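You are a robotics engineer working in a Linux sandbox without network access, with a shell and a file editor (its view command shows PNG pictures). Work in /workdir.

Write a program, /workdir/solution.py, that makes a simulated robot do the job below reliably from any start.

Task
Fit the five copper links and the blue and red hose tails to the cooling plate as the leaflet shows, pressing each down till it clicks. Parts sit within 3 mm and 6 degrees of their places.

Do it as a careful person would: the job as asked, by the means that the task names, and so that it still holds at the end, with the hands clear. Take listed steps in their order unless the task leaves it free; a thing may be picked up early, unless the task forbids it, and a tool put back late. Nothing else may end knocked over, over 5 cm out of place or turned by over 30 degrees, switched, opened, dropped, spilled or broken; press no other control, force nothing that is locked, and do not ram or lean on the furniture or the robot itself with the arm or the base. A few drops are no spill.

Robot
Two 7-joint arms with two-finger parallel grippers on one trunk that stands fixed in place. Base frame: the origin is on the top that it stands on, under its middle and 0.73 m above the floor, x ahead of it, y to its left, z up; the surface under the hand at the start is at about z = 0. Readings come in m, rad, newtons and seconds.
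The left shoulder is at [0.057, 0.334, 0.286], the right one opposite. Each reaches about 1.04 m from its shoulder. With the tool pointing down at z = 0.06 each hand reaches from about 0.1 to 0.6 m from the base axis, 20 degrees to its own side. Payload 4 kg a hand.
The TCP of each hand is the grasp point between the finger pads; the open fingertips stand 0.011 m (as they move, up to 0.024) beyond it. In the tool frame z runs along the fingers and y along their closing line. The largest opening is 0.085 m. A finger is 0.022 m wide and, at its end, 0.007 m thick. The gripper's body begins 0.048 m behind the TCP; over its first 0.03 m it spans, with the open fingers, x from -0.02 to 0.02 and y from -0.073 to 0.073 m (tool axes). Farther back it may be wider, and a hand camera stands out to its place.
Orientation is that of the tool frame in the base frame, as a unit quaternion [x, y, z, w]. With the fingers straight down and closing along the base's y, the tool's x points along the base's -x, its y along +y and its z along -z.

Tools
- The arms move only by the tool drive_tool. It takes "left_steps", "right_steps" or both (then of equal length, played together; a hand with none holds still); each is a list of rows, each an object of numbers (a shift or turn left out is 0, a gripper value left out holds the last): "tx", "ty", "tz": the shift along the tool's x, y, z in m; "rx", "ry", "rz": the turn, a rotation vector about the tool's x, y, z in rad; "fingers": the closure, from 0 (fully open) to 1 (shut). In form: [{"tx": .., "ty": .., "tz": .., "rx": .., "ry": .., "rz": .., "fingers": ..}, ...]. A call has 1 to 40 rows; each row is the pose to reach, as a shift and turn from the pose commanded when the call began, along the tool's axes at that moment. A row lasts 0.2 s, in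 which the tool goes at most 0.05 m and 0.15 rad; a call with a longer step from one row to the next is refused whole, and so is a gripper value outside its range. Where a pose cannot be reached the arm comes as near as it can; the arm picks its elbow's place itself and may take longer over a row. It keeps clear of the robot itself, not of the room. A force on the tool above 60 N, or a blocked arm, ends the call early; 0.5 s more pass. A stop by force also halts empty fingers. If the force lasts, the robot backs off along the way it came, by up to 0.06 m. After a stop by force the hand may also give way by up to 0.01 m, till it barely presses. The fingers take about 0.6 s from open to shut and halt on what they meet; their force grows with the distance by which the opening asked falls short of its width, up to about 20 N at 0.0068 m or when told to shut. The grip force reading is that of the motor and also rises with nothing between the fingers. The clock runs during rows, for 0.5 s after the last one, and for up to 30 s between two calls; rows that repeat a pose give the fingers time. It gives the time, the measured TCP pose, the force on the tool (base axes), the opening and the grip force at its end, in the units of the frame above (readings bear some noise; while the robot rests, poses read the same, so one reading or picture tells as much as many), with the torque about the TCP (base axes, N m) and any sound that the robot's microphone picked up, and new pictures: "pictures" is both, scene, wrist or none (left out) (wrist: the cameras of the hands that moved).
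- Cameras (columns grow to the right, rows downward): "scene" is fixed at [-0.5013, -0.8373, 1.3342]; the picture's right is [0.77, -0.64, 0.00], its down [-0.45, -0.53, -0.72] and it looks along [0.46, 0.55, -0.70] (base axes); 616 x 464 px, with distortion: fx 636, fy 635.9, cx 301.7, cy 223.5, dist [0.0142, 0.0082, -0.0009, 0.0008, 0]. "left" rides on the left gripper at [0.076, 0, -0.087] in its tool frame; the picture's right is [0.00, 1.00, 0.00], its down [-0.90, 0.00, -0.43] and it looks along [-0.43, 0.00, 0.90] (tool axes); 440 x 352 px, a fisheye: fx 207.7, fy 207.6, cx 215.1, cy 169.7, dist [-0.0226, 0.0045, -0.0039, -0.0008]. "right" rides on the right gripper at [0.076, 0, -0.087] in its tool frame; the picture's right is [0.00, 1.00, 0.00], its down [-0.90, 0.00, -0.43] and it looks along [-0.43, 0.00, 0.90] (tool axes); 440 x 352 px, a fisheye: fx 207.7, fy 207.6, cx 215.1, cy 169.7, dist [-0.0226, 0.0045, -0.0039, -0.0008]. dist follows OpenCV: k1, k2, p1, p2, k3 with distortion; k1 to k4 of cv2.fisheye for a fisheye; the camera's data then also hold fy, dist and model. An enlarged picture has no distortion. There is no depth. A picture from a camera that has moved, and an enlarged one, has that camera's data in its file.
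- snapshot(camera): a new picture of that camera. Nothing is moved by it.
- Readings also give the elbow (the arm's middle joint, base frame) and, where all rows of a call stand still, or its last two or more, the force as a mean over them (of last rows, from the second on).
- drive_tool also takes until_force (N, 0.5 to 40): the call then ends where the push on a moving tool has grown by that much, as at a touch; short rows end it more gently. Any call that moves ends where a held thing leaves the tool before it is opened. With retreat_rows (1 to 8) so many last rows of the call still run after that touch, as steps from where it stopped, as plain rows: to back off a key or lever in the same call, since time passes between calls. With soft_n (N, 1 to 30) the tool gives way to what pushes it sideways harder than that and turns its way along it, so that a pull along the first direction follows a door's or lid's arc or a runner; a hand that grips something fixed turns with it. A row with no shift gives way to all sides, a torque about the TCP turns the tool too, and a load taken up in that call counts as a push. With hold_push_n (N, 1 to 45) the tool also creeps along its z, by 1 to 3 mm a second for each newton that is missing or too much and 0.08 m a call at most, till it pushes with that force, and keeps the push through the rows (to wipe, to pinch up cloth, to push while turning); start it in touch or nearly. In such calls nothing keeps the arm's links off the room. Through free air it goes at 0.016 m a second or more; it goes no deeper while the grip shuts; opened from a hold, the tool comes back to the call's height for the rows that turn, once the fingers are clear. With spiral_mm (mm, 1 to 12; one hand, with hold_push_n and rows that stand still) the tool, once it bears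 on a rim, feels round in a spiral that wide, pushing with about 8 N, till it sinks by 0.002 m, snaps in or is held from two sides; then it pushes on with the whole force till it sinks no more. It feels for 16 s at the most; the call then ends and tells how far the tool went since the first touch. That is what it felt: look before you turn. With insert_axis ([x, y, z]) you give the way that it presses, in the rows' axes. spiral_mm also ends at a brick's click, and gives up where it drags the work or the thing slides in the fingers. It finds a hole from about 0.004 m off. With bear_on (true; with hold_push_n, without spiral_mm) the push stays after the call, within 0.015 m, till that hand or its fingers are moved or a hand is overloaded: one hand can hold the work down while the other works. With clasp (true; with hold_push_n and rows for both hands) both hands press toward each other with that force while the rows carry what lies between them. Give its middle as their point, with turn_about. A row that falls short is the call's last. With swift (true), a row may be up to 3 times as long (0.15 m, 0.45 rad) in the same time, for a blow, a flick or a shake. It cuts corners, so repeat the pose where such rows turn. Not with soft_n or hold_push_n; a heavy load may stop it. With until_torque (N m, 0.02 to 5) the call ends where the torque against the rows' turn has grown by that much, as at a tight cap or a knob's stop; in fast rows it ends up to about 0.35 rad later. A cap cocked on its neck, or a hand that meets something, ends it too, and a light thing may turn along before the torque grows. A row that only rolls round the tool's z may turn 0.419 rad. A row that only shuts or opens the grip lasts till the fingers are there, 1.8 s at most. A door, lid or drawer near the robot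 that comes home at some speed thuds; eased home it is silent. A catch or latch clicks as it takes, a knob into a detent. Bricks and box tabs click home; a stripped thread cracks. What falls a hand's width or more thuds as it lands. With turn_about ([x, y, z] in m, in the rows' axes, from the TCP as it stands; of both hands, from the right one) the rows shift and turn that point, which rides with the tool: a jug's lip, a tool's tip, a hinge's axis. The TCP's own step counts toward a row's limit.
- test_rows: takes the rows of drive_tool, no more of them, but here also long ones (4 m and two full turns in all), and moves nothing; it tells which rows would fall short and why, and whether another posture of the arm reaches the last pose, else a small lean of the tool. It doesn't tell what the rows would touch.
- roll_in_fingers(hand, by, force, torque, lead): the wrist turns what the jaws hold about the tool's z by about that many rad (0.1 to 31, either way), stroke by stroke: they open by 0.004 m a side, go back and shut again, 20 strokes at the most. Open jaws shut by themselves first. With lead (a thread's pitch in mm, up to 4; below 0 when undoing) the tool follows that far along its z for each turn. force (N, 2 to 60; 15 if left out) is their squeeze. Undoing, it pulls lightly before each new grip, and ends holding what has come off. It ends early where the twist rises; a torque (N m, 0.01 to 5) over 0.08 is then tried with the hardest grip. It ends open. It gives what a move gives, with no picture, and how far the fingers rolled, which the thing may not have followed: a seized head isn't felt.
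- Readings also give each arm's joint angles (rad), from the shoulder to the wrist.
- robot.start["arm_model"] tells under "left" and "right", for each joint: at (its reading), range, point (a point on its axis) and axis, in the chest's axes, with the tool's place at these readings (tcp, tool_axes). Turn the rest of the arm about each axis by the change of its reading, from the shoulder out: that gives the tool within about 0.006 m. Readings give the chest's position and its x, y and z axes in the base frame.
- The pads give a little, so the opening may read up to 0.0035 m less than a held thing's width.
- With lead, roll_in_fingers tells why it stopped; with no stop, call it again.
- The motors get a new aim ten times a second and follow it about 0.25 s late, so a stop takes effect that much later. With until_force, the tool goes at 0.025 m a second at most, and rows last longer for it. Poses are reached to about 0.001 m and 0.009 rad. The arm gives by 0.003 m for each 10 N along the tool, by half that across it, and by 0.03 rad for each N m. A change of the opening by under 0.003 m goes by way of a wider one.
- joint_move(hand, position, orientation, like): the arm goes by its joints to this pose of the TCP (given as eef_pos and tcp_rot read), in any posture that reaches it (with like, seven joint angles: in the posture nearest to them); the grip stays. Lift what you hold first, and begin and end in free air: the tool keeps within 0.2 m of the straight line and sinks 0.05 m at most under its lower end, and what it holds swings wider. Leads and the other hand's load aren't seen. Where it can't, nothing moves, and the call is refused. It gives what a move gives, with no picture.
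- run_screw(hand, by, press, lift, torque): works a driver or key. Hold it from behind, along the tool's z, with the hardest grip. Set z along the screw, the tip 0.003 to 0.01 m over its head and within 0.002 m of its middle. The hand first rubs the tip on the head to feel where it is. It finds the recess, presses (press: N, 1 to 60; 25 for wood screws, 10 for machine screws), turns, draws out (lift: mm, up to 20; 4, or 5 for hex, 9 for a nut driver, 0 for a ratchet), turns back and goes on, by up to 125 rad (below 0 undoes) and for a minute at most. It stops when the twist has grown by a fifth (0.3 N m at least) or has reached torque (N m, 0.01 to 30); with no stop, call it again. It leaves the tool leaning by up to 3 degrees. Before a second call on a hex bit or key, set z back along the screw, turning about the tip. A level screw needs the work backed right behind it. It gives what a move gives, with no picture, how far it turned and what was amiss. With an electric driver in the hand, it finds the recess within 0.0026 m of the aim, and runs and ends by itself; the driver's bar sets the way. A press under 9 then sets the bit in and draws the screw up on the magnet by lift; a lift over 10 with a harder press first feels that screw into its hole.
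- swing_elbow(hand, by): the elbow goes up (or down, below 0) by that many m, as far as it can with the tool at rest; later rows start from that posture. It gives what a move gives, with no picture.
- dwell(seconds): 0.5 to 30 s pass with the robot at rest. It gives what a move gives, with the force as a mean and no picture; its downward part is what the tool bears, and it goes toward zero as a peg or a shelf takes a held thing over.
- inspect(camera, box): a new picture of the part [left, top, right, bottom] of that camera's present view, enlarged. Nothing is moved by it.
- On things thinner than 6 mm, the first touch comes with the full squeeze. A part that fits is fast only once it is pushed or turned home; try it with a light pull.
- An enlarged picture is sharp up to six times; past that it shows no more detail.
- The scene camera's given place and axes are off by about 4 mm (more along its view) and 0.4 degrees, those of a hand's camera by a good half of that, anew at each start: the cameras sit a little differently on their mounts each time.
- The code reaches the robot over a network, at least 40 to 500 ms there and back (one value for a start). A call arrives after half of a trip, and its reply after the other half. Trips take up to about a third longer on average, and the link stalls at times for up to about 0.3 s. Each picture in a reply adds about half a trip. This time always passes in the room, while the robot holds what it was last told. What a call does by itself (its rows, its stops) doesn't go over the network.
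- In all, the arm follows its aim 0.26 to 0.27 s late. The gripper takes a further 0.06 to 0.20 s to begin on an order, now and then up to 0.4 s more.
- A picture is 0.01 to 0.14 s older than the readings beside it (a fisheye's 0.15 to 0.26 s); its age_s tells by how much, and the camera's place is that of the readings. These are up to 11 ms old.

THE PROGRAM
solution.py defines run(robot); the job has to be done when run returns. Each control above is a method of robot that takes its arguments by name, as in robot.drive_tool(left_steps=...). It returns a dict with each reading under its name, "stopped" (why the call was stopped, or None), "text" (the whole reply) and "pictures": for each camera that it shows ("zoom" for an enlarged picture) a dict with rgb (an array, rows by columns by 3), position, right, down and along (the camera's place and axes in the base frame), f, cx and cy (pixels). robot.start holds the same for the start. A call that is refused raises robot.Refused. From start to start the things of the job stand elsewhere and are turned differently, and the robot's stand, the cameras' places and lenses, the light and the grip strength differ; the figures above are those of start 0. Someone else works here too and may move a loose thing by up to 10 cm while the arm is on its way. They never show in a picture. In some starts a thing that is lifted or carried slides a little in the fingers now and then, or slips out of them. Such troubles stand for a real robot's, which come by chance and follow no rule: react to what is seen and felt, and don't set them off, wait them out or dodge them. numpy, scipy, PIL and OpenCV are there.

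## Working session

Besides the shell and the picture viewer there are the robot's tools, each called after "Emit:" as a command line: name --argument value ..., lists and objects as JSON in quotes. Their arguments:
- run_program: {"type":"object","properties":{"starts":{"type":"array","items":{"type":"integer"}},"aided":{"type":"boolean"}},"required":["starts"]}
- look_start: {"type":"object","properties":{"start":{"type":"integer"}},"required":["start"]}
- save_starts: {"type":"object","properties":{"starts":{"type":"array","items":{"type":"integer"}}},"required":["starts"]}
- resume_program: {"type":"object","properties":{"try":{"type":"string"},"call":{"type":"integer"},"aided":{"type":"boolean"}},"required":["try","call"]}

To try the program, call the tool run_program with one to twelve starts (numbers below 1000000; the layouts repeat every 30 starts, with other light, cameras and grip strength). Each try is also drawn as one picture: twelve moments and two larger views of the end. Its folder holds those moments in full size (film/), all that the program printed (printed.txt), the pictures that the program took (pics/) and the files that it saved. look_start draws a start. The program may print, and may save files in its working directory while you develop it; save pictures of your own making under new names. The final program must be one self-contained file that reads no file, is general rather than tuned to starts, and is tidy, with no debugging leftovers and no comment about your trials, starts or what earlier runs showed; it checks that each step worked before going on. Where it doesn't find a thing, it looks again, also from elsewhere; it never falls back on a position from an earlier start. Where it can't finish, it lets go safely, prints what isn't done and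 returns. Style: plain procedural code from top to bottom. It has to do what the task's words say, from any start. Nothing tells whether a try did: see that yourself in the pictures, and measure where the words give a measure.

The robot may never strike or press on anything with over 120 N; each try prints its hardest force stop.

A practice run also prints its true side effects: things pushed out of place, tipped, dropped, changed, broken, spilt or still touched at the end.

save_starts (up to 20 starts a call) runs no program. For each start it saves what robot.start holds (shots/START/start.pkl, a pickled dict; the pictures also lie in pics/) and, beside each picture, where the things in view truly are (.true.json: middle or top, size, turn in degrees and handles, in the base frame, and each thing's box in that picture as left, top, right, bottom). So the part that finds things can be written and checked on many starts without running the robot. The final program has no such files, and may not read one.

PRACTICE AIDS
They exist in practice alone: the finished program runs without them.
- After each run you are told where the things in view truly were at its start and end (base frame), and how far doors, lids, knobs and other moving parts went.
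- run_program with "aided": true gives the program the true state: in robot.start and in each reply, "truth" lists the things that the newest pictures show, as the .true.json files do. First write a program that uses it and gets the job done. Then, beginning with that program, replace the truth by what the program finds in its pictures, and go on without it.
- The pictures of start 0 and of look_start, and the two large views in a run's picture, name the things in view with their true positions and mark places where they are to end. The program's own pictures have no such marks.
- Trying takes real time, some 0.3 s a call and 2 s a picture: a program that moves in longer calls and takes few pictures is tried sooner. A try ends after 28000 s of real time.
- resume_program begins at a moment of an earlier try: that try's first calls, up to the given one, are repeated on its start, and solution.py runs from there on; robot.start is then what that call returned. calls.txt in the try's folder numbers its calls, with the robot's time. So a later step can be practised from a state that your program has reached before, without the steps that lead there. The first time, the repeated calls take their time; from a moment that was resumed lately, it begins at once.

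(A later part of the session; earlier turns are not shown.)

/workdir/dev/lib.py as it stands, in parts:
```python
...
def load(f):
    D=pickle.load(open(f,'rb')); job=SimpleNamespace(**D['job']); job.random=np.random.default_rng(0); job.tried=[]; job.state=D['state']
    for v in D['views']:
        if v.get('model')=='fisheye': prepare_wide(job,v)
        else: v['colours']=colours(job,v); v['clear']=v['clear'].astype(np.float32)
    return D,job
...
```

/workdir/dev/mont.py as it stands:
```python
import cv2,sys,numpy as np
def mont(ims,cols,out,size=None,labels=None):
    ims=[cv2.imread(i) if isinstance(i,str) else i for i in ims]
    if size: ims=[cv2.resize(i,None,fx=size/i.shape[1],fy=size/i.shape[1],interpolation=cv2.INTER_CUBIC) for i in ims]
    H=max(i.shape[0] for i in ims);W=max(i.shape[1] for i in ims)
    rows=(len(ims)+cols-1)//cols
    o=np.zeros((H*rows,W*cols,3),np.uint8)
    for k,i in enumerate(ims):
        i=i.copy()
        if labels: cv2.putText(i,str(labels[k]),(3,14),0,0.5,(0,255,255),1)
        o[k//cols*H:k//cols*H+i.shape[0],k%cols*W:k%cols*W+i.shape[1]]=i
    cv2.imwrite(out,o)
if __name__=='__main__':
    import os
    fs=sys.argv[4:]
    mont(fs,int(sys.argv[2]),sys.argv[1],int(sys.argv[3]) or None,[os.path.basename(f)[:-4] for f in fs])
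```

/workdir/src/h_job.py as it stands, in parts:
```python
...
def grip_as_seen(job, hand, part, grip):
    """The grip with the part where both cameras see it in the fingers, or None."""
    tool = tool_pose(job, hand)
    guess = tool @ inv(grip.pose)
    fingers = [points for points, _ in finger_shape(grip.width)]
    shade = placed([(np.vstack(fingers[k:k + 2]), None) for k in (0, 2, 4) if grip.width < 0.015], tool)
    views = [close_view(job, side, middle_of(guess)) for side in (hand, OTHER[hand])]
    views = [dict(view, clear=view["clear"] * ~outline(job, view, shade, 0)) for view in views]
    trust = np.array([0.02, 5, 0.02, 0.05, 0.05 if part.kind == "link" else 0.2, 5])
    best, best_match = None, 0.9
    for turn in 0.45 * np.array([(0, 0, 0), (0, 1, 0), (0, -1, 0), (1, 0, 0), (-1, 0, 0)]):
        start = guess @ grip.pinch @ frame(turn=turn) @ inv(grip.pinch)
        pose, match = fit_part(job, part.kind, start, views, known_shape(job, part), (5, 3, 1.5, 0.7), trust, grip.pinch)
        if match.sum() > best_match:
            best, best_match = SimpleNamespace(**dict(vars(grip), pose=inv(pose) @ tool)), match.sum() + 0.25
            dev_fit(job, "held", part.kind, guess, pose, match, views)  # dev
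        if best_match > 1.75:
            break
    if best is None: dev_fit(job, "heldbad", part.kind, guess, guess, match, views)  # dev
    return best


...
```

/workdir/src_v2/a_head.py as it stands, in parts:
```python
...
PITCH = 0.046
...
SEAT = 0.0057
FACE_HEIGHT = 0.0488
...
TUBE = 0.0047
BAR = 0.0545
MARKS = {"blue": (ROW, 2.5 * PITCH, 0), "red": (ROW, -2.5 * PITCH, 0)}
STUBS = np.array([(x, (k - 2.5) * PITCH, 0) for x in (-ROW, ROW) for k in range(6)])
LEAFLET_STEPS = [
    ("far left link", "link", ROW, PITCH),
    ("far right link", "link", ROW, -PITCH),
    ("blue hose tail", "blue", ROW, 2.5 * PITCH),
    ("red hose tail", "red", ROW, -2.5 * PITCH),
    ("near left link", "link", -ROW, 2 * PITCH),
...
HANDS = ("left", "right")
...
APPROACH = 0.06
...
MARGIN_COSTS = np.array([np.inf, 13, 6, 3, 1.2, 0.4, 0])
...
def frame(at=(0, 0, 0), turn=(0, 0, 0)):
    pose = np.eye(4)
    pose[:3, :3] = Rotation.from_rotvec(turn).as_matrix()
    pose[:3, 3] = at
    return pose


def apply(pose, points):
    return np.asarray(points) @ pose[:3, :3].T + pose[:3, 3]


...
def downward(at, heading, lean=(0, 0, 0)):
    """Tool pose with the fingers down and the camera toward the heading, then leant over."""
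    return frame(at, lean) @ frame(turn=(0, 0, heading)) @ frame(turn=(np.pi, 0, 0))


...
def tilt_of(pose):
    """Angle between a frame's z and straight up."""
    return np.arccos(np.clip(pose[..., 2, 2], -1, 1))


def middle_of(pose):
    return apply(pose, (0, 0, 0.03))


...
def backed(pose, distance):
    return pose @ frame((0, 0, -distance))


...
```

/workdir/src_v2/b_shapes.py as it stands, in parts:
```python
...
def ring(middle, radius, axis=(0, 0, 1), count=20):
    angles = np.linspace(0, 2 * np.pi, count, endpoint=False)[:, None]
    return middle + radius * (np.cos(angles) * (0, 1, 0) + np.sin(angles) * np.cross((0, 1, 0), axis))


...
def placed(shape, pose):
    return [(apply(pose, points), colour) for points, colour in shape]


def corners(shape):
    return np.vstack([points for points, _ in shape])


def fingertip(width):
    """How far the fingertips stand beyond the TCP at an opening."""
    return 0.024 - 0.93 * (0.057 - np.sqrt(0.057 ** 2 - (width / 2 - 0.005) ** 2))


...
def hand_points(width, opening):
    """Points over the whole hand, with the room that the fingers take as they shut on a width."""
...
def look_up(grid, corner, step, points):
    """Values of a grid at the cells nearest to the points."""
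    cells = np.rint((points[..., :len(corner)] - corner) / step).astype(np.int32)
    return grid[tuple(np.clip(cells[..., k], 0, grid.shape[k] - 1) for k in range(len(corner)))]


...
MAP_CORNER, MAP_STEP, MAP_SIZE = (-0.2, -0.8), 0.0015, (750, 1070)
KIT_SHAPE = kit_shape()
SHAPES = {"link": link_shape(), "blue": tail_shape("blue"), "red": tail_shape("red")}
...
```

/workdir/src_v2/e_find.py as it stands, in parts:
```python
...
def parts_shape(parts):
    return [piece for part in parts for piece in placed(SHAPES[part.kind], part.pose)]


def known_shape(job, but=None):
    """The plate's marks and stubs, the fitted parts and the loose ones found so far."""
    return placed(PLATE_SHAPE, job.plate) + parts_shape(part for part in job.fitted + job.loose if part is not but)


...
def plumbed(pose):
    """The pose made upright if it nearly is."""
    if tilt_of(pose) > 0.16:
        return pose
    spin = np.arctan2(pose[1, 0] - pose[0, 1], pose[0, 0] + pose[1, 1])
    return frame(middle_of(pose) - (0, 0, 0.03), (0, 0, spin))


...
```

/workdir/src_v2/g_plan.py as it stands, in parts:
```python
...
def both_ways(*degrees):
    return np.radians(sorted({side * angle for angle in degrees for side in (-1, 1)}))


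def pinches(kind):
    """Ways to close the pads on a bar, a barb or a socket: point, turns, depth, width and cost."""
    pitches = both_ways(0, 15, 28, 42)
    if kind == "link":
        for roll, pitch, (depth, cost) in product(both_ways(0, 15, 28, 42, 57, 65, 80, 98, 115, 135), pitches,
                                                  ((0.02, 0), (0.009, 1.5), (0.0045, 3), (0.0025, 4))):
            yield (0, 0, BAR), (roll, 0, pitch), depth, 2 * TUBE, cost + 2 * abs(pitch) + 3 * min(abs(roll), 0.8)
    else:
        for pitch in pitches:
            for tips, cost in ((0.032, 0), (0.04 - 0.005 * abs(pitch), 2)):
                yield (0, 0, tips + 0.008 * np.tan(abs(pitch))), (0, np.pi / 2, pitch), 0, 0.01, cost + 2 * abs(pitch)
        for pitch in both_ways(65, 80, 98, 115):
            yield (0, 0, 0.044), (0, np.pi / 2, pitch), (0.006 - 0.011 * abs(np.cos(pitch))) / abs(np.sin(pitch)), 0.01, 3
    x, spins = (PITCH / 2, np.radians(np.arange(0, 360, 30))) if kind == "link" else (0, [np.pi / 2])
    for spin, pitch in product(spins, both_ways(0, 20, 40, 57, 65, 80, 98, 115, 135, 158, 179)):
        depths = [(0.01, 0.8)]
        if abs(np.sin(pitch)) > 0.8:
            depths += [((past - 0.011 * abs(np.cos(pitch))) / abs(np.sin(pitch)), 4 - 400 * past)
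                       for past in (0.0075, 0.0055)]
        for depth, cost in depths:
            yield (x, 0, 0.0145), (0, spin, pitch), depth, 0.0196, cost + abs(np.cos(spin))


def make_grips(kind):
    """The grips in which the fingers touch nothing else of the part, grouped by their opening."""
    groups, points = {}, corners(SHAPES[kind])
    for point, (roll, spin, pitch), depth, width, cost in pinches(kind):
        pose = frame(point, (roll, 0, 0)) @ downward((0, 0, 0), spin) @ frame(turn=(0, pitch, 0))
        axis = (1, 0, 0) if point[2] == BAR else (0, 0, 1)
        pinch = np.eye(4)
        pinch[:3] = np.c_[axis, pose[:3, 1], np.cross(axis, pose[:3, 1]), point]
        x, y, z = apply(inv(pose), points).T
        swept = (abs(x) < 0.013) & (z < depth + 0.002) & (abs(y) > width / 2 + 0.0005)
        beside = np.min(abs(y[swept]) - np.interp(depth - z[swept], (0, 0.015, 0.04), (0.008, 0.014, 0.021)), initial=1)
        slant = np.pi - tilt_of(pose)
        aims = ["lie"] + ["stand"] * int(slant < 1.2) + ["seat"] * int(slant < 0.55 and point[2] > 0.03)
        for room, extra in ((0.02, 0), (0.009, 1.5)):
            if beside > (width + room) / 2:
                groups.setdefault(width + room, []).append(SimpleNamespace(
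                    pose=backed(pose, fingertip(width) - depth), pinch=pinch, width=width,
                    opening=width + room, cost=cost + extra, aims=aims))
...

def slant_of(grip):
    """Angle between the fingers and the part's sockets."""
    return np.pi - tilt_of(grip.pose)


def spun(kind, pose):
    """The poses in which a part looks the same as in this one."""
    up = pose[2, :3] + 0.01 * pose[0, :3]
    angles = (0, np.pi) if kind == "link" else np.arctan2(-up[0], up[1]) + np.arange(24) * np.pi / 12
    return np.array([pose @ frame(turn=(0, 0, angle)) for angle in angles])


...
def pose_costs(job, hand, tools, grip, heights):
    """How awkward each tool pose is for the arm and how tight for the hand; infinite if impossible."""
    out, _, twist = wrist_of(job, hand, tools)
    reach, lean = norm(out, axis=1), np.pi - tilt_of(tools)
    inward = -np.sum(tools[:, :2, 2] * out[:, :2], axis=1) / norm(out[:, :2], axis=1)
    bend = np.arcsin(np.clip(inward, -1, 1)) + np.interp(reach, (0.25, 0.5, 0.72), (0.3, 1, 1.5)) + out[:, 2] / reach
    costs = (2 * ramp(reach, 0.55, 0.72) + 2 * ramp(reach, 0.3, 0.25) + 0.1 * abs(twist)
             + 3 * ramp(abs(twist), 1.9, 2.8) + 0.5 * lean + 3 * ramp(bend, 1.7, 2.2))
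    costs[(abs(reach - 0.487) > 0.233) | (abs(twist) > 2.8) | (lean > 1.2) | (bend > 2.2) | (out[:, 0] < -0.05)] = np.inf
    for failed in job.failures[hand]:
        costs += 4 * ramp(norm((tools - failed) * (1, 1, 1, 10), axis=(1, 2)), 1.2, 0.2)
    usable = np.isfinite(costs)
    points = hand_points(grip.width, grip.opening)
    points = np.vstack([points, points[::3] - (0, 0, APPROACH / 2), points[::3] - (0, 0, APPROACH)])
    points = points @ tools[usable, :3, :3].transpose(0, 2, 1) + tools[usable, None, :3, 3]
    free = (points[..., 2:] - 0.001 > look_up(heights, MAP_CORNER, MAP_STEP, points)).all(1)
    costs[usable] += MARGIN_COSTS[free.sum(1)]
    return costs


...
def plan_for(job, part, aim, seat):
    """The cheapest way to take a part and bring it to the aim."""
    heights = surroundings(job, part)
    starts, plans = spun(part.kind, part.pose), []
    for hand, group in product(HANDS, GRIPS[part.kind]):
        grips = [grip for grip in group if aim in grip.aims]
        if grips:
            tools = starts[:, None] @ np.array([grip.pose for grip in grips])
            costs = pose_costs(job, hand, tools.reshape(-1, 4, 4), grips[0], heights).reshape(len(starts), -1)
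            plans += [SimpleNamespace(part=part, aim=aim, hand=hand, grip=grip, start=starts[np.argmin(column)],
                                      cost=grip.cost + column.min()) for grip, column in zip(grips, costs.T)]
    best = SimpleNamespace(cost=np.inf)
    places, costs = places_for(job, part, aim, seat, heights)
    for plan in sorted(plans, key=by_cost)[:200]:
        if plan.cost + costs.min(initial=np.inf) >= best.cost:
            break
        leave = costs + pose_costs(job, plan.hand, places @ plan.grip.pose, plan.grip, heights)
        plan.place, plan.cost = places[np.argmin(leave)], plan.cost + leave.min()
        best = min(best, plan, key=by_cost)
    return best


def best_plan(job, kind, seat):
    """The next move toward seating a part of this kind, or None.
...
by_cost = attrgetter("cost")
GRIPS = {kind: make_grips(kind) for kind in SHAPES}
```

View /workdir/start0/pics/000_scene.png

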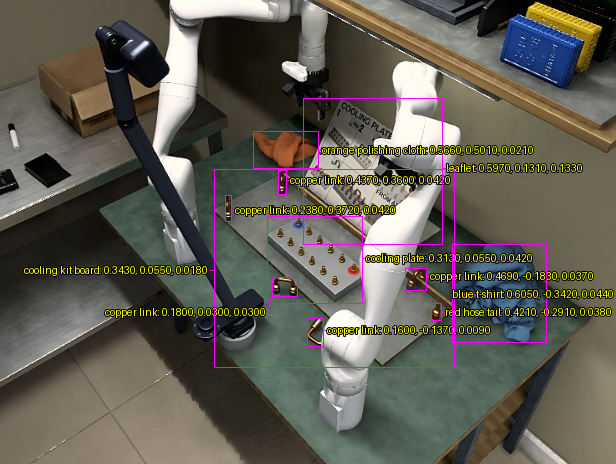

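```bash
cd /workdir && cat > dev/t8.py <<'EOF'
# arm clearance statistics from logs
import re,glob,sys,numpy as np
from scipy.spatial.transform import Rotation as R
def fk(h,q):
    q=np.atleast_2d(q); s=1 if h=='l' else -1
    a=R.from_euler('ZY',np.c_[-s*q[:,0],q[:,1]]); b=a*R.from_euler('ZY',np.c_[-s*q[:,2],q[:,3]])
    S=np.array([.06,.33*s,.286]); E=S+a.apply([0,0,.4208]); return S,E,E+b.apply([0,0,.3143])
J=[];D=[]
for f in sorted(sum([glob.glob(a+'/log.txt') for a in sys.argv[1:]],[])):
    last={}
    for l in open(f):
        m=re.match(r'  [.!] (\d+) t\d+ (\w+) ([lr]) n.* p(\[.*?\]) .* J(\[.*?\])',l)
        if not m: continue
        n,name,h,p,q=m.groups(); q=np.array(eval(q)); p=np.array(eval(p))/1000
        S,E,W=fk(h,q); out=W[0]-S; r=np.linalg.norm(out)
        top=S[2]+.4208*np.sin(min(np.arcsin(out[2]/r)+np.arccos(np.clip((.4208**2+r*r-.3143**2)/(2*.4208*r),-1,1)),np.pi))
        D.append((top-E[0,2],abs(E[0,1]),E[0,2],E[0,0],r,f[5:-8],n,h,q.tolist()))
        if name=='joint' and h in last:
            path=np.linspace(last[h],q,21); _,E,W=fk(h,path)
            gap=np.hypot(np.maximum(.41-W[:,0],0),np.maximum(.75-W[:,2],0))
            J.append((gap.min(),W[:,2].max(),abs(last[h][2]),f[5:-8],n,h,last[h].tolist(),q.tolist(),'blocked' in l))
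        last[h]=q
print(len(J),'joint moves')
for j in sorted(J)[:14]: print('gap %.3f top %.3f J3 %.1f'%j[:3],*j[3:])
A=np.array([j[:3] for j in J])
for lo,hi in((0,.5),(.5,.9),(.9,1.3),(1.3,1.7),(1.7,4)):
    k=(A[:,2]>=lo)&(A[:,2]<hi)
    if k.any(): print(lo,hi,k.sum(),'min gap %.3f max top %.3f'%(A[k,0].min(),A[k,1].max()))
print('sag pct',np.percentile([d[0] for d in D],[50,90,97,99,100]).round(3))
for d in sorted(D,key=lambda d:-d[1]+d[2])[:14]: print('sag %.2f |y| %.2f z %.2f x %.2f r %.2f'%d[:5],*d[5:])
EOF
python3 dev/t8.py 'runs/014*' 'runs/015*'
```

```text
547 joint moves
gap 0.094 top 0.684 J3 1.9 014_start3 167 r [-2.1, -0.4, -1.9, 1.9, -0.4, 1.2, 0.0] [1.5, 0.7, 0.4, 1.2, -0.2, 1.3, -0.1] False
gap 0.116 top 0.656 J3 1.7 015_start7 336 r [-2.0, -0.4, -1.7, 2.0, -0.4, 1.2, 0.0] [1.8, 0.8, 0.6, 1.2, 0.1, 1.2, -1.5] False
gap 0.124 top 0.653 J3 1.9 014_start0 30 r [-2.2, -0.4, -1.9, 1.9, -0.4, 1.1, 0.4] [1.2, 0.4, 0.3, 1.6, -0.1, 1.2, -2.3] False
gap 0.124 top 0.677 J3 1.9 014_start3 267 r [-2.1, -0.4, -1.9, 1.9, -0.4, 1.2, 0.8] [1.1, 0.8, 0.5, 1.2, 0.1, 1.6, 0.9] False
gap 0.132 top 0.646 J3 1.9 014_start4 29 r [-2.2, -0.4, -1.9, 1.9, -0.4, 1.1, 0.4] [1.1, 0.3, 0.2, 1.7, -0.1, 1.1, -2.3] False
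gap 0.132 top 0.646 J3 1.9 014_start8 29 r [-2.2, -0.4, -1.9, 1.9, -0.4, 1.1, 0.4] [1.1, 0.3, 0.2, 1.7, -0.1, 1.1, -2.3] False
gap 0.132 top 0.645 J3 2.0 015_start10 29 r [-2.2, -0.4, -2.0, 1.9, -0.4, 1.1, 0.4] [1.1, 0.3, 0.2, 1.7, -0.1, 1.1, -2.3] False
gap 0.132 top 0.645 J3 2.0 015_start13 29 r [-2.2, -0.4, -2.0, 1.9, -0.4, 1.1, 0.4] [1.1, 0.3, 0.2, 1.7, -0.1, 1.1, -2.3] False
gap 0.143 top 0.637 J3 1.9 014_start3 30 r [-2.2, -0.4, -1.9, 1.9, -0.4, 1.1, 0.4] [0.9, 0.2, 0.1, 1.8, -0.0, 1.1, -2.2] False
gap 0.143 top 0.637 J3 1.9 014_start6 30 r [-2.3, -0.4, -1.9, 1.9, -0.4, 1.1, 0.5] [0.9, 0.2, 0.1, 1.8, -0.0, 1.1, -2.2] False
gap 0.156 top 0.627 J3 1.9 014_start9 30 r [-2.2, -0.4, -1.9, 1.9, -0.4, 1.1, 0.4] [0.8, 0.1, 0.0, 1.9, -0.0, 1.1, -2.2] False
gap 0.170 top 0.622 J3 1.8 015_start13 661 r [-2.1, -0.4, -1.8, 2.0, -0.4, 1.1, -0.2] [0.6, 0.4, -0.1, 1.7, -0.1, 1.2, -0.8] False
gap 0.179 top 0.617 J3 1.9 015_start10 128 r [-2.1, -0.4, -1.9, 1.9, -0.4, 1.2, 0.0] [1.9, 0.5, 0.5, 1.9, 0.6, 0.8, 1.3] False
gap 0.181 top 0.569 J3 0.2 015_start7 182 r [1.0, 1.0, -0.2, 0.4, 0.0, 1.8, 0.2] [-0.8, 0.3, -0.4, 1.9, -0.5, 1.2, 0.6] False
0 0.5 342 min gap 0.181 max top 0.574
0.5 0.9 92 min gap 0.193 max top 0.577
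0.9 1.3 39 min gap 0.220 max top 0.666
1.3 1.7 13 min gap 0.222 max top 0.549
1.7 4 61 min gap 0.094 max top 0.684
sag pct [0.002 0.028 0.078 0.172 0.233]
sag 0.17 |y| 0.75 z 0.27 x 0.01 r 0.38 014_start3 582 r [-1.7, 1.6, -1.0, 2.1, 0.3, 0.5, 1.8]
sag 0.17 |y| 0.75 z 0.27 x 0.01 r 0.38 014_start3 583 r [-1.7, 1.6, -1.0, 2.1, 0.3, 0.5, 1.8]
sag 0.14 |y| 0.75 z 0.32 x 0.05 r 0.25 015_start12 468 l [-1.6, 1.5, -0.9, 2.5, 0.7, 0.1, 1.4]
sag 0.18 |y| 0.75 z 0.32 x 0.01 r 0.35 014_start3 577 r [-1.7, 1.5, -1.1, 2.2, 0.3, 0.4, 1.8]
sag 0.18 |y| 0.75 z 0.32 x 0.01 r 0.35 014_start3 580 r [-1.7, 1.5, -1.1, 2.2, 0.3, 0.5, 1.8]
sag 0.16 |y| 0.75 z 0.32 x 0.01 r 0.35 014_start3 581 r [-1.7, 1.5, -1.0, 2.2, 0.3, 0.5, 1.8]
sag 0.14 |y| 0.75 z 0.32 x 0.01 r 0.25 015_start12 471 l [-1.7, 1.5, -0.9, 2.5, 0.7, 0.1, 1.4]
sag 0.14 |y| 0.75 z 0.32 x 0.01 r 0.25 015_start12 472 l [-1.7, 1.5, -0.9, 2.5, 0.8, 0.1, 1.4]
sag 0.14 |y| 0.75 z 0.32 x 0.01 r 0.25 015_start12 473 l [-1.7, 1.5, -0.9, 2.5, 0.8, 0.1, 1.4]
sag 0.14 |y| 0.75 z 0.32 x 0.01 r 0.25 015_start12 474 l [-1.7, 1.5, -0.9, 2.5, 0.8, 0.1, 1.4]
sag 0.23 |y| 0.74 z 0.32 x 0.13 r 0.35 015_start13 504 l [-1.4, 1.5, -1.3, 2.2, 0.6, 0.7, 0.9]
sag 0.23 |y| 0.74 z 0.32 x 0.13 r 0.35 015_start13 507 l [-1.4, 1.5, -1.3, 2.2, 0.6, 0.7, 1.1]
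sag 0.18 |y| 0.74 z 0.32 x -0.04 r 0.38 014_start3 584 r [-1.8, 1.5, -1.1, 2.1, 0.3, 0.7, 1.8]
sag 0.19 |y| 0.73 z 0.32 x -0.08 r 0.28 015_start12 475 l [-1.9, 1.5, -1.1, 2.4, 0.7, 0.5, 1.5]
```

```bash
cd /workdir && python3 - <<'EOF'
import json,glob,collections
import numpy as np
T=json.load(open(glob.glob('shots/12/pics/*scene*.true.json')[0])); 
L=T if isinstance(T,list) else list(T.values())[0]
for t in L:
    if 'link' not in t['name'] and 'tail' not in t['name']: print(t)
C=collections.defaultdict(list)
for s in range(30):
    for f in glob.glob(f'shots/{s}/pics/*scene*.true.json'):
        T=json.load(open(f)); L=T if isinstance(T,list) else list(T.values())[0]
        for t in L:
            if 'link' not in t['name'] and 'tail' not in t['name']: C[t['name']].append((s,t.get('centre') or t.get('top'),t.get('size')))
for k,v in C.items():
    c=np.array([x[1] for x in v]); print(k,len(v),c.min(0),c.max(0),np.max([x[2] for x in v],0))
EOF
python3 dev/mont.py pics/m1.png 3 480 shots/12/pics/000_scene.png shots/13/pics/000_scene.png shots/3/pics/000_scene.png shots/5/pics/000_scene.png shots/17/pics/000_scene.png shots/26/pics/000_scene.png
```

```text
Traceback (most recent call last):
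  File "<stdin>", line 5, in <module>
TypeError: 'float' object is not iterable
```

View /workdir/pics/m1.png

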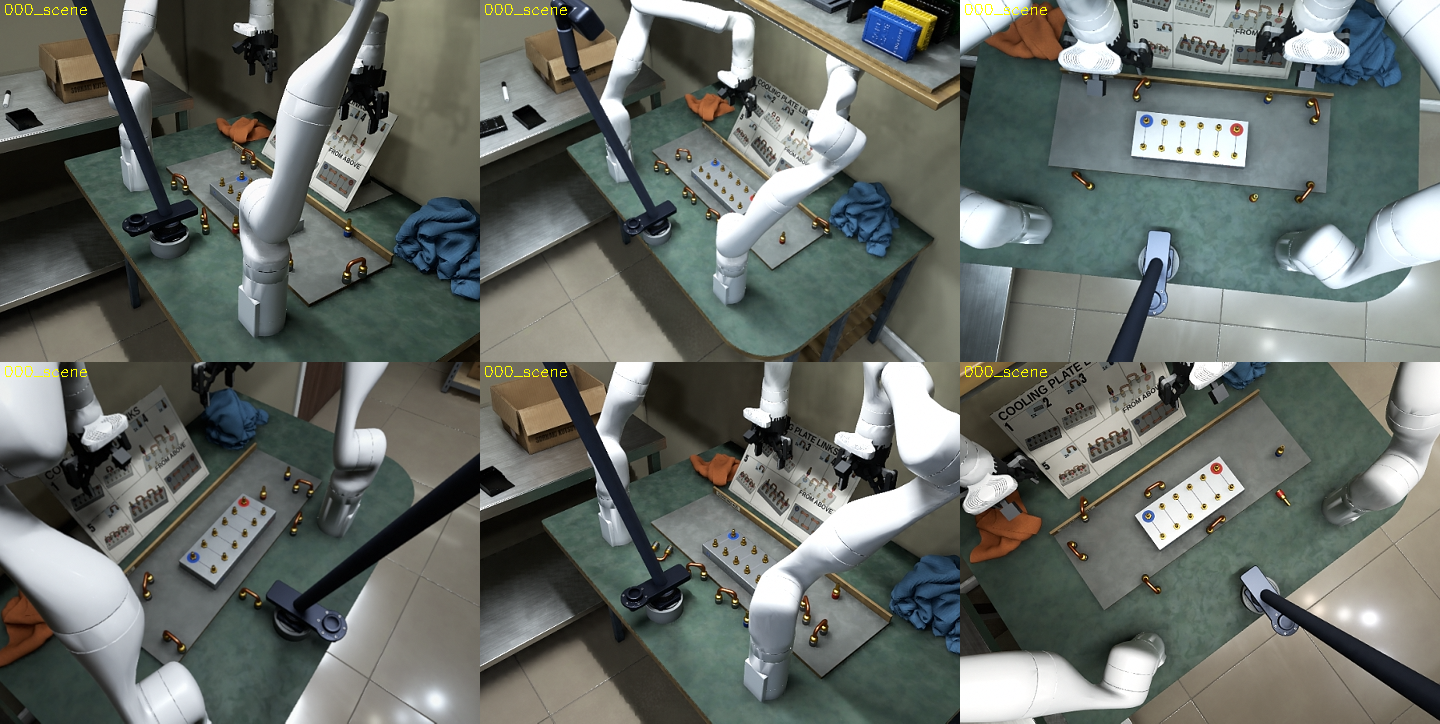

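```bash
cd /workdir && cat > dev/dropsim.py <<'EOF'
# rough rigid-body drops of parts over the plate -> dev/drops.pkl (list of n fitted, kind, pose in the plate frame)
exec(open('dev/lib.py').read())
rng=np.random.default_rng(int(sys.argv[1]) if len(sys.argv)>1 else 0)
C0=np.array([-.2,-.3,-.06]); H=.0015; SZ=(280,400,130)
G=[(np.arange(n)*H+c).astype(np.float32).reshape([-1 if k==i else 1 for k in range(3)]) for i,(n,c) in enumerate(zip(SZ,C0))]
def sbox(lo,hi):
    d=[np.maximum(l-g,g-h) for g,l,h in zip(G,lo,hi)]
    return np.sqrt(sum(np.maximum(x,0)**2 for x in d))+np.minimum(np.maximum(np.maximum(d[0],d[1]),d[2]),0)
def scyl(x,y,r,z0,z1):
    a=np.sqrt((G[0]-x)**2+(G[1]-y)**2)-r; b=np.maximum(z0-G[2],G[2]-z1)
    return np.sqrt(np.maximum(a,0)**2+np.maximum(b,0)**2)+np.minimum(np.maximum(a,b),0)
def scap(p,q,r):
    d=q-p; t=np.clip(sum((g-a)*b for g,a,b in zip(G,p,d))/(d@d),0,1)
    return np.sqrt(sum((g-a-t*b)**2 for g,a,b in zip(G,p,d)))-r
def line():
    pts=[(-.023,0,.03)]+[(-(.011+.012*np.cos(a)),0,BAR-.012+.012*np.sin(a)) for a in np.linspace(0,np.pi/2,4)]
    pts=np.array(pts); return np.vstack([pts,pts[::-1]*(-1,1,1)])
def spheres(kind):
    S=[]
    for x in ((-.023,.023) if kind=='link' else (0,)):
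        for z,r in ((.002,.0065),(.0055,.0078),(.011,.0078),(.0165,.0078),(.022,.007),(.0265,.007)):
            S+=[(*p,.002) for p in ring((x,0,z),r,count=10)]
    if kind=='link':
        L=line(); S+=[(*p,TUBE) for a,b in zip(L,L[1:]) for p in np.linspace(a,b,int(norm(a-b)/.004)+1,endpoint=False)]
    else: S+=[(0,0,z,.0048) for z in np.arange(.031,.049,.004)]
    return np.array(S)
F=FACE_HEIGHT
sdf=np.minimum(np.minimum(sbox((-2,-2,-1),(2,2,-F)),sbox((-.1,-.36,-1),(.16,.36,.012-F))),np.minimum(sbox((.152,-.36,-1),(.16,.36,.036-F)),sbox((-.06,-.145,-1),(.06,.145,0))))
for s in STUBS: sdf=np.minimum(sdf,np.minimum(scyl(s[0],s[1],.009,-.01,.005),scyl(s[0],s[1],.005,-.01,.023)))
out=[]
for n,(name,kind,sx,sy) in enumerate(LEAFLET_STEPS):
    grad=np.stack(np.gradient(sdf,H),-1).astype(np.float32)
    S=spheres(kind); com=np.array([0,0,.023 if kind=='link' else .019]); P=S[:,:3]-com; rad=S[:,3]
    N=60; m=.04; I=m*(np.array([.018,.028,.023]) if kind=='link' else np.array([.014,.014,.009]))**2
    over=rng.random(N)<.7
    xy=np.where(over[:,None],np.c_[sx,sy]+rng.normal(0,1,(N,2))*(.02,.04)*rng.random((N,1))*1.5,rng.uniform((-.09,-.17),(.1,.17),(N,2)))
    xy=np.clip(xy,(-.1,-.18),(.12,.18))
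    R=Rotation.from_rotvec(rng.normal(0,.2,(N,3)))*Rotation.from_euler('z',np.pi/2+rng.normal(0,1,N)*np.where(over,.3,2))
    x=np.c_[xy,np.full(N,.12)]
    for _ in range(90):   # lower to 22 mm clearance
        w=np.einsum('nij,kj->nki',R.as_matrix(),P)+x[:,None]
        x[:,2]-=.001*((look_up(sdf,C0,H,w)-rad).min(1)>.022)
    v=np.c_[rng.normal(0,.06,(N,2)),np.zeros(N)]; om=rng.normal(0,2,(N,3)); dt=2e-4
    for it in range(6500):
        M=R.as_matrix(); r=P@M.transpose(0,2,1); w=r+x[:,None]
        c=np.clip(np.rint((w-C0)/H).astype(np.int32),0,np.array(SZ)-1); d=sdf[c[...,0],c[...,1],c[...,2]]-rad
        i,k=np.nonzero(d<.0015); cc=c[i,k]; g=grad[cc[:,0],cc[:,1],cc[:,2]]; g=g/(norm(g,axis=1,keepdims=True)+1e-6)
        pen=-(d[i,k]+np.sum(g*(w[i,k]-cc*H-C0),1)); arm=r[i,k]-g*rad[k,None]
        u=v[i]+np.cross(om[i],arm); un=np.sum(u*g,1); ut=u-un[:,None]*g
        fn=np.maximum(1500*pen-1.5*un,0)*(pen>0)
        f=fn[:,None]*g-ut*np.minimum(12,.5*fn/(norm(ut,axis=1)+1e-9))[:,None]
        Fo=np.zeros((N,3)); To=np.zeros((N,3)); np.add.at(Fo,i,f); np.add.at(To,i,np.cross(arm,f))
        v+=dt*(Fo/m-(0,0,9.81)); om+=dt*np.einsum('nij,nj->ni',M,np.einsum('nji,nj->ni',M,To)/I)
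        om*=1-dt*(3 if it<3000 else 25)
        x+=dt*v; R=Rotation.from_rotvec(om*dt)*R
    for j in range(N):
        pose=frame(x[j],R[j].as_rotvec())@frame(-com)
        if abs(x[j,0])<.18 and abs(x[j,1])<.27 and norm(v[j])<.02: out.append((n,kind,pose))
    print(n,len(out),flush=True)
    seat=frame((sx,sy,SEAT),(0,0,np.pi/2))
    for X in ((-.023,.023) if kind=='link' else (0,)):
        p=apply(seat,(X,0,0)); sdf=np.minimum(sdf,scyl(p[0],p[1],.0098,0,SEAT+.028))
    L=apply(seat,line() if kind=='link' else np.array([(0,0,.03),(0,0,.048)]))
    for a,b in zip(L,L[1:]): sdf=np.minimum(sdf,scap(a.astype(np.float32),b.astype(np.float32),TUBE))
pickle.dump(out,open('dev/drops.pkl','wb'))
EOF
time python3 dev/dropsim.py 0
```

```text
0 58
1 114
2 174
3 234
4 289
5 344
6 398
real	4m2.971s
user	1m47.876s
sys	2m0.505s
```

```bash
cd /workdir && cat > dev/t9.py <<'EOF'
# planner coverage on simulated drops: t9.py [step] [only-list file]
exec(open('dev/lib.py').read())
import os,collections
from multiprocessing import Pool
drops=pickle.load(open('dev/drops.pkl','rb'))
def scene(i):
    n,kind,pose=drops[i]
    job=SimpleNamespace(plate=frame(((.3125,.2625)[i%2],(.055,.005,-.045,-.095)[i//2%4],FACE_HEIGHT)),failures={h:[] for h in HANDS},random=np.random.default_rng(0),
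        shoulder={'left':np.array([.06,.33,.286]),'right':np.array([.06,-.33,.286])})
    seats=[job.plate@frame((x,y,SEAT),(0,0,np.pi/2)) for _,_,x,y in LEAFLET_STEPS]
    job.fitted=[SimpleNamespace(kind=LEAFLET_STEPS[k][1],pose=seats[k]) for k in range(n)]
    job.loose=[SimpleNamespace(kind=kind,pose=plumbed(job.plate@pose))]
    return job,kind,seats[n]
def one(i):
    job,kind,seat=scene(i); t0=time.time(); P=best_plan(job,kind,seat); p=job.loose[0]
    return i,len(job.fitted),kind,(middle_of(drops[i][2])*1000).round().astype(int).tolist(),round(np.degrees(tilt_of(p.pose))),(P.aim,round(P.cost,1),round(P.grip.width*1000),round(np.degrees(slant_of(P.grip)))) if P else None,round(time.time()-t0,1)
if __name__=='__main__':
    idx=eval(sys.argv[1]) if len(sys.argv)>1 else range(0,len(drops),2)
    with Pool(2) as pool: R=pool.map(one,idx,2)
    pickle.dump(R,open('dev/t9.pkl','wb'))
    print(collections.Counter((r[2]=='link','none' if r[5] is None else '>13' if r[5][1]>13 else '>8' if r[5][1]>8 else 'ok') for r in R),'time',np.mean([r[6] for r in R]),max(r[6] for r in R))
    for r in R:
        if r[5] is None or r[5][1]>13: print(*r)
EOF
export OMP_NUM_THREADS=1 OPENBLAS_NUM_THREADS=1; time python3 dev/t9.py '[i for i in range(398) if i%3==0]'
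```

```text
Counter({(True, 'ok'): 64, (False, 'ok'): 26, (True, '>8'): 19, (False, '>13'): 9, (True, '>13'): 6, (True, 'none'): 4, (False, '>8'): 3, (False, 'none'): 2}) time 1.3398496240601503 6.0
24 0 link [-104, -129, -33] 90 ('lie', np.float64(20.8), 9, 98) 1.6
66 1 link [37, -18, 9] 95 None 4.4
117 2 blue [74, 147, -28] 94 ('lie', np.float64(17.3), 10, 80) 2.5
123 2 blue [143, 171, -28] 94 ('lie', np.float64(15.1), 20, 98) 1.5
150 2 blue [1, -26, 8] 94 None 3.2
168 2 blue [93, 69, -28] 94 ('lie', np.float64(17.2), 20, 65) 2.0
171 2 blue [-18, 78, 8] 94 None 3.2
180 3 red [17, -73, 8] 94 ('lie', np.float64(15.9), 20, 98) 2.0
183 3 red [-4, -83, 8] 94 ('lie', np.float64(19.2), 20, 98) 1.4
189 3 red [-4, -46, 8] 94 ('lie', np.float64(17.3), 10, 80) 1.4
192 3 red [-16, -100, 8] 94 ('lie', np.float64(18.5), 10, 80) 1.8
195 3 red [-46, -5, 9] 95 ('lie', np.float64(19.1), 10, 80) 1.8
204 3 red [-11, -63, 8] 94 ('lie', np.float64(18.9), 10, 65) 2.4
261 4 link [-31, 60, 9] 92 None 3.0
324 5 link [-26, 28, 9] 95 None 3.0
333 5 link [-30, 40, 24] 53 ('stand', np.float64(19.4), 20, 57) 1.8
336 5 link [-1, 42, 9] 95 ('lie', np.float64(17.1), 20, 115) 1.5
348 6 link [-8, -59, 9] 95 None 3.0
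360 6 link [-105, -231, -34] 93 ('lie', np.float64(16.1), 20, 80) 1.3
366 6 link [-67, -60, -10] 99 ('lie', np.float64(21.7), 20, 80) 1.5
387 6 link [-95, -39, -32] 86 ('lie', np.float64(13.7), 9, 80) 1.4
real	1m33.292s
user	2m23.356s
sys	0m15.169s
```

```bash
cd /workdir && cat > dev/t9show.py <<'EOF'
import sys
src=open('dev/t9.py').read().split("if __name__")[0]; exec(src)
ims=[];labs=[]
for i in eval(sys.argv[1]):
    job,kind,seat=scene(i); p=job.loose[0]; c=middle_of(p.pose); im=np.zeros((300,300,3),np.uint8)
    pieces=[(a,'k') for a,_ in placed(KIT_SHAPE[:4],job.plate)]+[(a,'o') for a,_ in known_shape(job,p)]+[(a,'p') for a,_ in parts_shape([p])]
    for a,t in sorted(pieces,key=lambda e:e[0][:,2].max()):
        px=np.c_[150-(a[:,1]-c[1])*2000,150-(a[:,0]-c[0])*2000].astype(np.int32); b=int(60+a[:,2].max()*1700)
        cv2.fillConvexPoly(im,cv2.convexHull(px),{'k':(b,b,b),'o':(0,b,b),'p':(b//2,b//2,min(255,b+60))}[t])
    ims.append(im);labs.append(f'{i} T{np.degrees(tilt_of(p.pose)):.0f}')
mont(ims,5,'pics/m1.png',labels=labs)
EOF
python3 dev/t9show.py '[24,66,117,123,150,168,171,180,183,189,192,195,261,324,333,336,348,360,366,387]'
```

```text
(no output)
```

View /workdir/pics/m1.png

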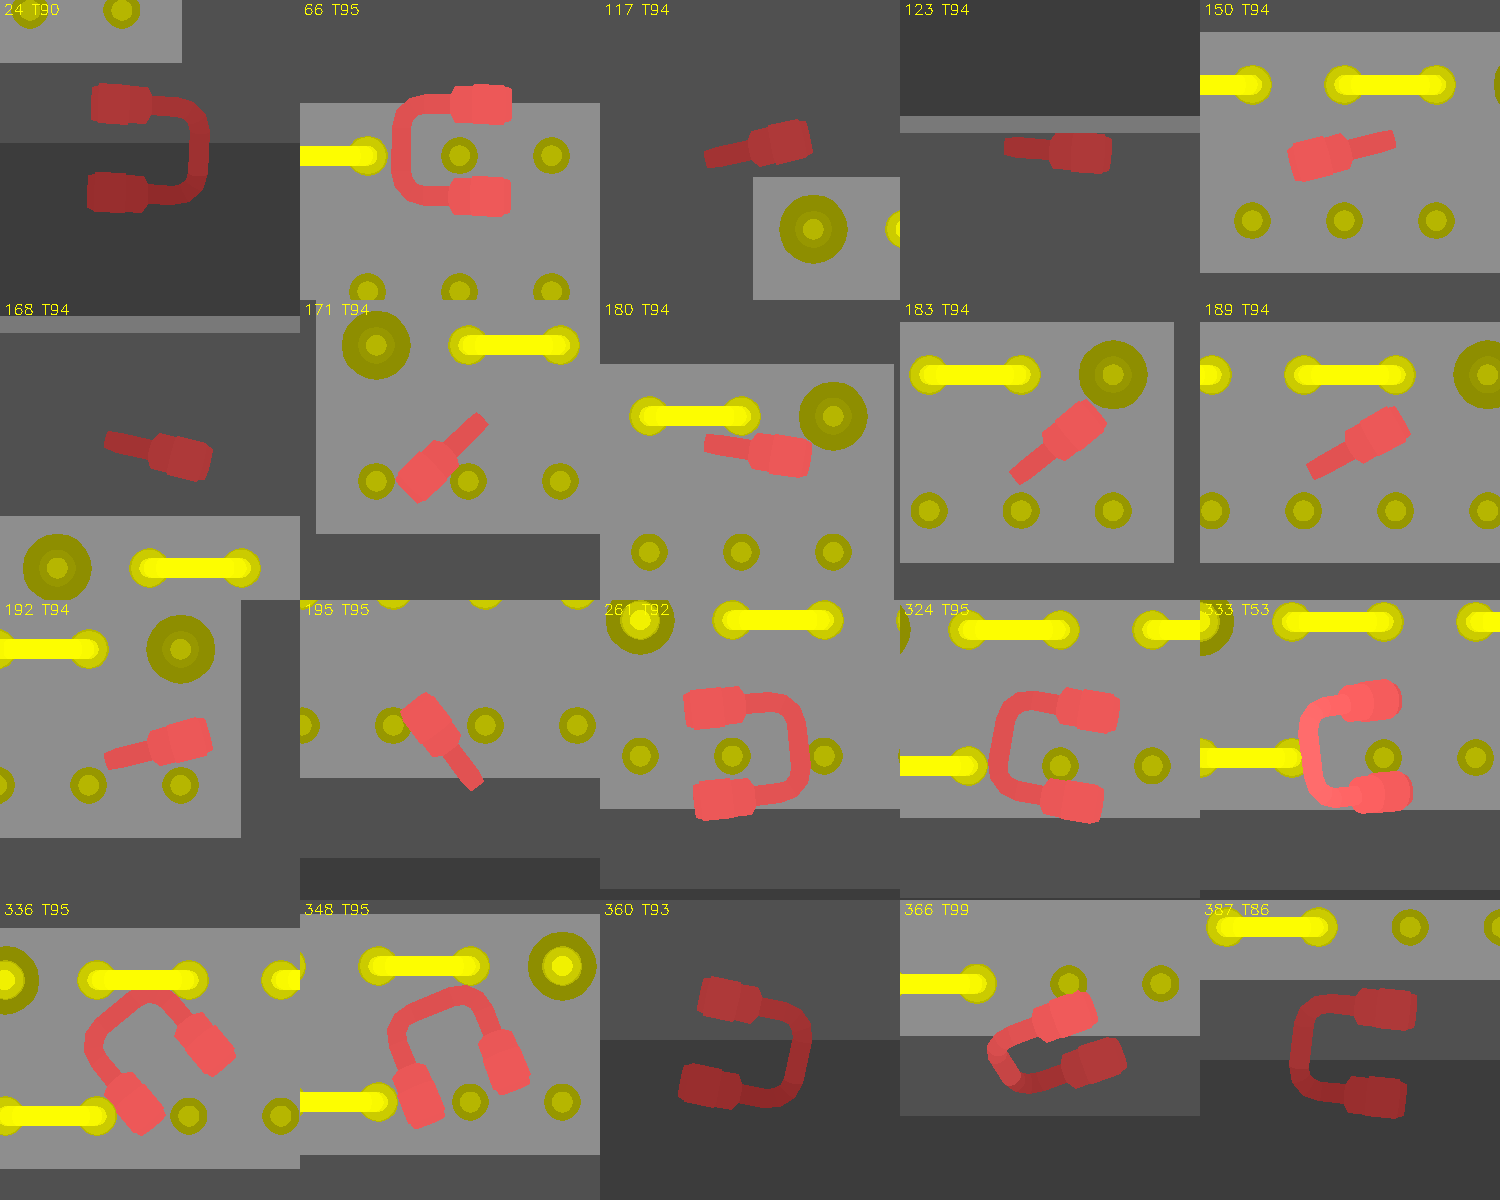

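```bash
cd /workdir && cp -r src src_v3 && python3 - <<'EOF'
import re
p='src/g_plan.py'; s=open(p).read()
a=s.index('def pinches(kind):'); b=s.index('def slant_of(grip):')
s=s[:a]+'''def pinches(kind):
    """The usual ways to close the pads on a bar, a barb or a socket.

    Each is a frame on the round piece's axis, turned like the tool, then how far the fingertips
    reach beyond it, the piece's width and a cost.
    """
    def pinch(point, roll, spin, pitch):
        return frame(point, (roll, 0, 0)) @ downward((0, 0, 0), spin) @ frame(turn=(0, pitch, 0))

    pitches = both_ways(0, 15, 28, 42)
    if kind == "link":
        for roll, pitch, (depth, cost) in product(both_ways(0, 15, 28, 42, 57, 65, 80, 98, 115, 135), pitches,
                                                  ((0.02, 0), (0.009, 1.5), (0.0045, 3), (0.0025, 4))):
            yield pinch((0, 0, BAR), roll, 0, pitch), depth, 2 * TUBE, cost + 2 * abs(pitch) + 3 * min(abs(roll), 0.8)
    else:
        for pitch in pitches:
            for tips, cost in ((0.032, 0), (0.04 - 0.005 * abs(pitch), 2)):
                point = (0, 0, tips + 0.008 * np.tan(abs(pitch)))
                yield pinch(point, 0, np.pi / 2, pitch), 0, BARB, cost + 2 * abs(pitch)
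        for pitch in both_ways(65, 80, 98, 115):
            depth = (0.006 - 0.011 * abs(np.cos(pitch))) / abs(np.sin(pitch))
            yield pinch((0, 0, 0.044), 0, np.pi / 2, pitch), depth, BARB, 3
    x, spins = (PITCH / 2, np.radians(np.arange(0, 360, 30))) if kind == "link" else (0, [np.pi / 2])
    for spin, pitch in product(spins, both_ways(0, 20, 40, 57, 65, 80, 98, 115, 135, 158, 179)):
        depths = [(0.01, 0.8)]
        if abs(np.sin(pitch)) > 0.8:
            depths += [((past - 0.011 * abs(np.cos(pitch))) / abs(np.sin(pitch)), 4 - 400 * past)
                       for past in (0.0075, 0.0055)]
        for depth, cost in depths:
            yield pinch((x, 0, 0.0145), 0, spin, pitch), depth, SOCKET, cost + abs(np.cos(spin))


def chance_pinches(job, kind, pose):
    """Pinches drawn at random from about straight above, for a part in a tight spot."""
    pieces = [((x, 0, 0.011), (0, 0, 0.004), SOCKET) for x in ((-PITCH / 2, PITCH / 2) if kind == "link" else (0,))]
    pieces.append(((0, 0, BAR), (0.008, 0, 0), 2 * TUBE) if kind == "link" else ((0, 0, 0.043), (0, 0, 0.005), BARB))
    for middle, half, width in pieces * COUNT:
        along = np.r_[job.random.normal(0, job.random.uniform(0.05, 0.5), 2), -1] @ pose[:3, :3]
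        closing = np.cross(half, along) * job.random.choice((-1, 1))
        axes = np.c_[np.cross(closing, along), closing, along]
        pinch = frame(middle + job.random.uniform(-1, 1) * np.array(half))
        pinch[:3, :3] = axes / norm(axes, axis=0)
        aside, depth = job.random.uniform((-0.008, 0.0025), (0.008, 0.009))
        yield pinch @ frame((aside, 0, 0)), depth, width, 5 - 400 * depth + 100 * abs(aside)


def make_grips(kind, pinches, rooms):
    """The grips in which the fingers touch nothing else of the part, grouped by their opening."""
    groups, points = {}, corners(SHAPES[kind])
    for pose, depth, width, cost in pinches:
        axis = (1, 0, 0) if width == 2 * TUBE else (0, 0, 1)
        pivot = pose.copy()
        pivot[:3, :3] = np.c_[axis, pose[:3, 1], np.cross(axis, pose[:3, 1])]
        x, y, z = apply(inv(pose), points).T
        swept = (abs(x) < 0.013) & (z < depth + 0.002) & (abs(y) > width / 2 + 0.0005)
        beside = np.min(abs(y[swept]) - np.interp(depth - z[swept], (0, 0.015, 0.04), (0.008, 0.014, 0.021)), initial=1)
        slant = np.pi - tilt_of(pose)
        aims = ["lie"] + ["stand"] * int(slant < 1.2) + ["seat"] * int(slant < 0.55 and width < SOCKET)
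        for room, extra in rooms:
            if beside > (width + room) / 2:
                groups.setdefault(width + room, []).append(SimpleNamespace(
                    pose=backed(pose, fingertip(width) - depth), pivot=pivot, width=width,
                    opening=width + room, cost=cost + extra, aims=aims))
    return list(groups.values())


'''+s[b:]
s=s.replace('''    usable = np.isfinite(costs)
    points = hand_points(grip.width, grip.opening)
    points = np.vstack([points, points[::3] - (0, 0, APPROACH / 2), points[::3] - (0, 0, APPROACH)])
    points = points @ tools[usable, :3, :3].transpose(0, 2, 1) + tools[usable, None, :3, 3]
    free = (points[..., 2:] - 0.001 > look_up(heights, MAP_CORNER, MAP_STEP, points)).all(1)
    costs[usable] += MARGIN_COSTS[free.sum(1)]
    return costs
''','''    swept = hand_points(grip.width, grip.opening)
    swept = np.vstack([swept, swept[::3] - (0, 0, APPROACH / 2), swept[::3] - (0, 0, APPROACH)])
    tightness = np.zeros(len(tools))
    for points in (swept[swept[:, 2] > -0.03][::9], swept):
        usable = np.isfinite(costs + tightness)
        points = points @ tools[usable, :3, :3].transpose(0, 2, 1) + tools[usable, None, :3, 3]
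        free = (points[..., 2:] - 0.001 > look_up(heights, MAP_CORNER, MAP_STEP, points)).all(1)
        tightness[usable] = MARGIN_COSTS[free.sum(1)]
    return costs + tightness
''')
s=s.replace('''    starts, plans = spun(part.kind, part.pose), []
    for hand, group in product(HANDS, GRIPS[part.kind]):
''','''    choices, plans = [(group, spun(part.kind, part.pose)) for group in GRIPS[part.kind]], []
    if aim == "lie":
        groups = make_grips(part.kind, chance_pinches(job, part.kind, part.pose), ((0.009, 1.5), (0.005, 3)))
        choices += [(group, part.pose[None]) for group in groups]
    for hand, (group, starts) in product(HANDS, choices):
''')
s=s.replace('GRIPS = {kind: make_grips(kind) for kind in SHAPES}','GRIPS = {kind: make_grips(kind, pinches(kind), ((0.02, 0), (0.009, 1.5))) for kind in SHAPES}\nCOUNT = 1000')
open(p,'w').write(s)
p='src/a_head.py'; s=open(p).read()
s=s.replace('BAR = 0.0545\n','BAR = 0.0545\nBARB = 0.01\nSOCKET = 0.0196\n'); open(p,'w').write(s)
p='src/h_job.py'; s=open(p).read()
s=s.replace('grip.pinch','grip.pivot'); open(p,'w').write(s)
EOF
export OMP_NUM_THREADS=1 OPENBLAS_NUM_THREADS=1; time python3 dev/t9.py '[24,66,117,123,150,168,171,180,183,189,192,195,204,261,324,333,336,348,360,366,387]' | sed 's/np.float64//'; python3 -c "
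import pickle
for r in pickle.load(open('dev/t9.pkl','rb')): print(r[0],r[5] and float(r[5][1]),end='; ')"
```

```text
Counter({(False, '>13'): 9, (True, '>8'): 7, (False, '>8'): 2, (True, '>13'): 2, (True, 'ok'): 1}) time 6.009523809523809 10.1
123 2 blue [143, 171, -28] 94 ('lie', (15.1), 20, 98) 3.7
150 2 blue [1, -26, 8] 94 ('lie', (23.2), 20, 95) 5.6
171 2 blue [-18, 78, 8] 94 ('lie', (15.5), 10, 109) 4.3
180 3 red [17, -73, 8] 94 ('lie', (15.9), 20, 98) 5.5
183 3 red [-4, -83, 8] 94 ('lie', (15.9), 20, 96) 3.7
189 3 red [-4, -46, 8] 94 ('lie', (17.3), 10, 80) 2.6
192 3 red [-16, -100, 8] 94 ('lie', (14.7), 10, 100) 4.1
195 3 red [-46, -5, 9] 95 ('lie', (14.3), 10, 94) 5.6
204 3 red [-11, -63, 8] 94 ('lie', (16.5), 20, 94) 4.8
333 5 link [-30, 40, 24] 53 ('stand', (19.4), 20, 57) 6.5
348 6 link [-8, -59, 9] 95 ('lie', (18.5), 20, 98) 6.2
24 10.3; 66 8.2; 117 12.8; 123 15.1; 150 23.2; 168 12.1; 171 15.5; 180 15.9; 183 15.9; 189 17.3; 192 14.7; 195 14.3; 204 16.5; 261 12.7; 324 9.4; 333 19.4; 336 9.8; 348 18.5; 360 5.4; 366 11.9; 387 11.5; 
real	1m6.873s
user	1m40.203s
sys	0m23.283s
```

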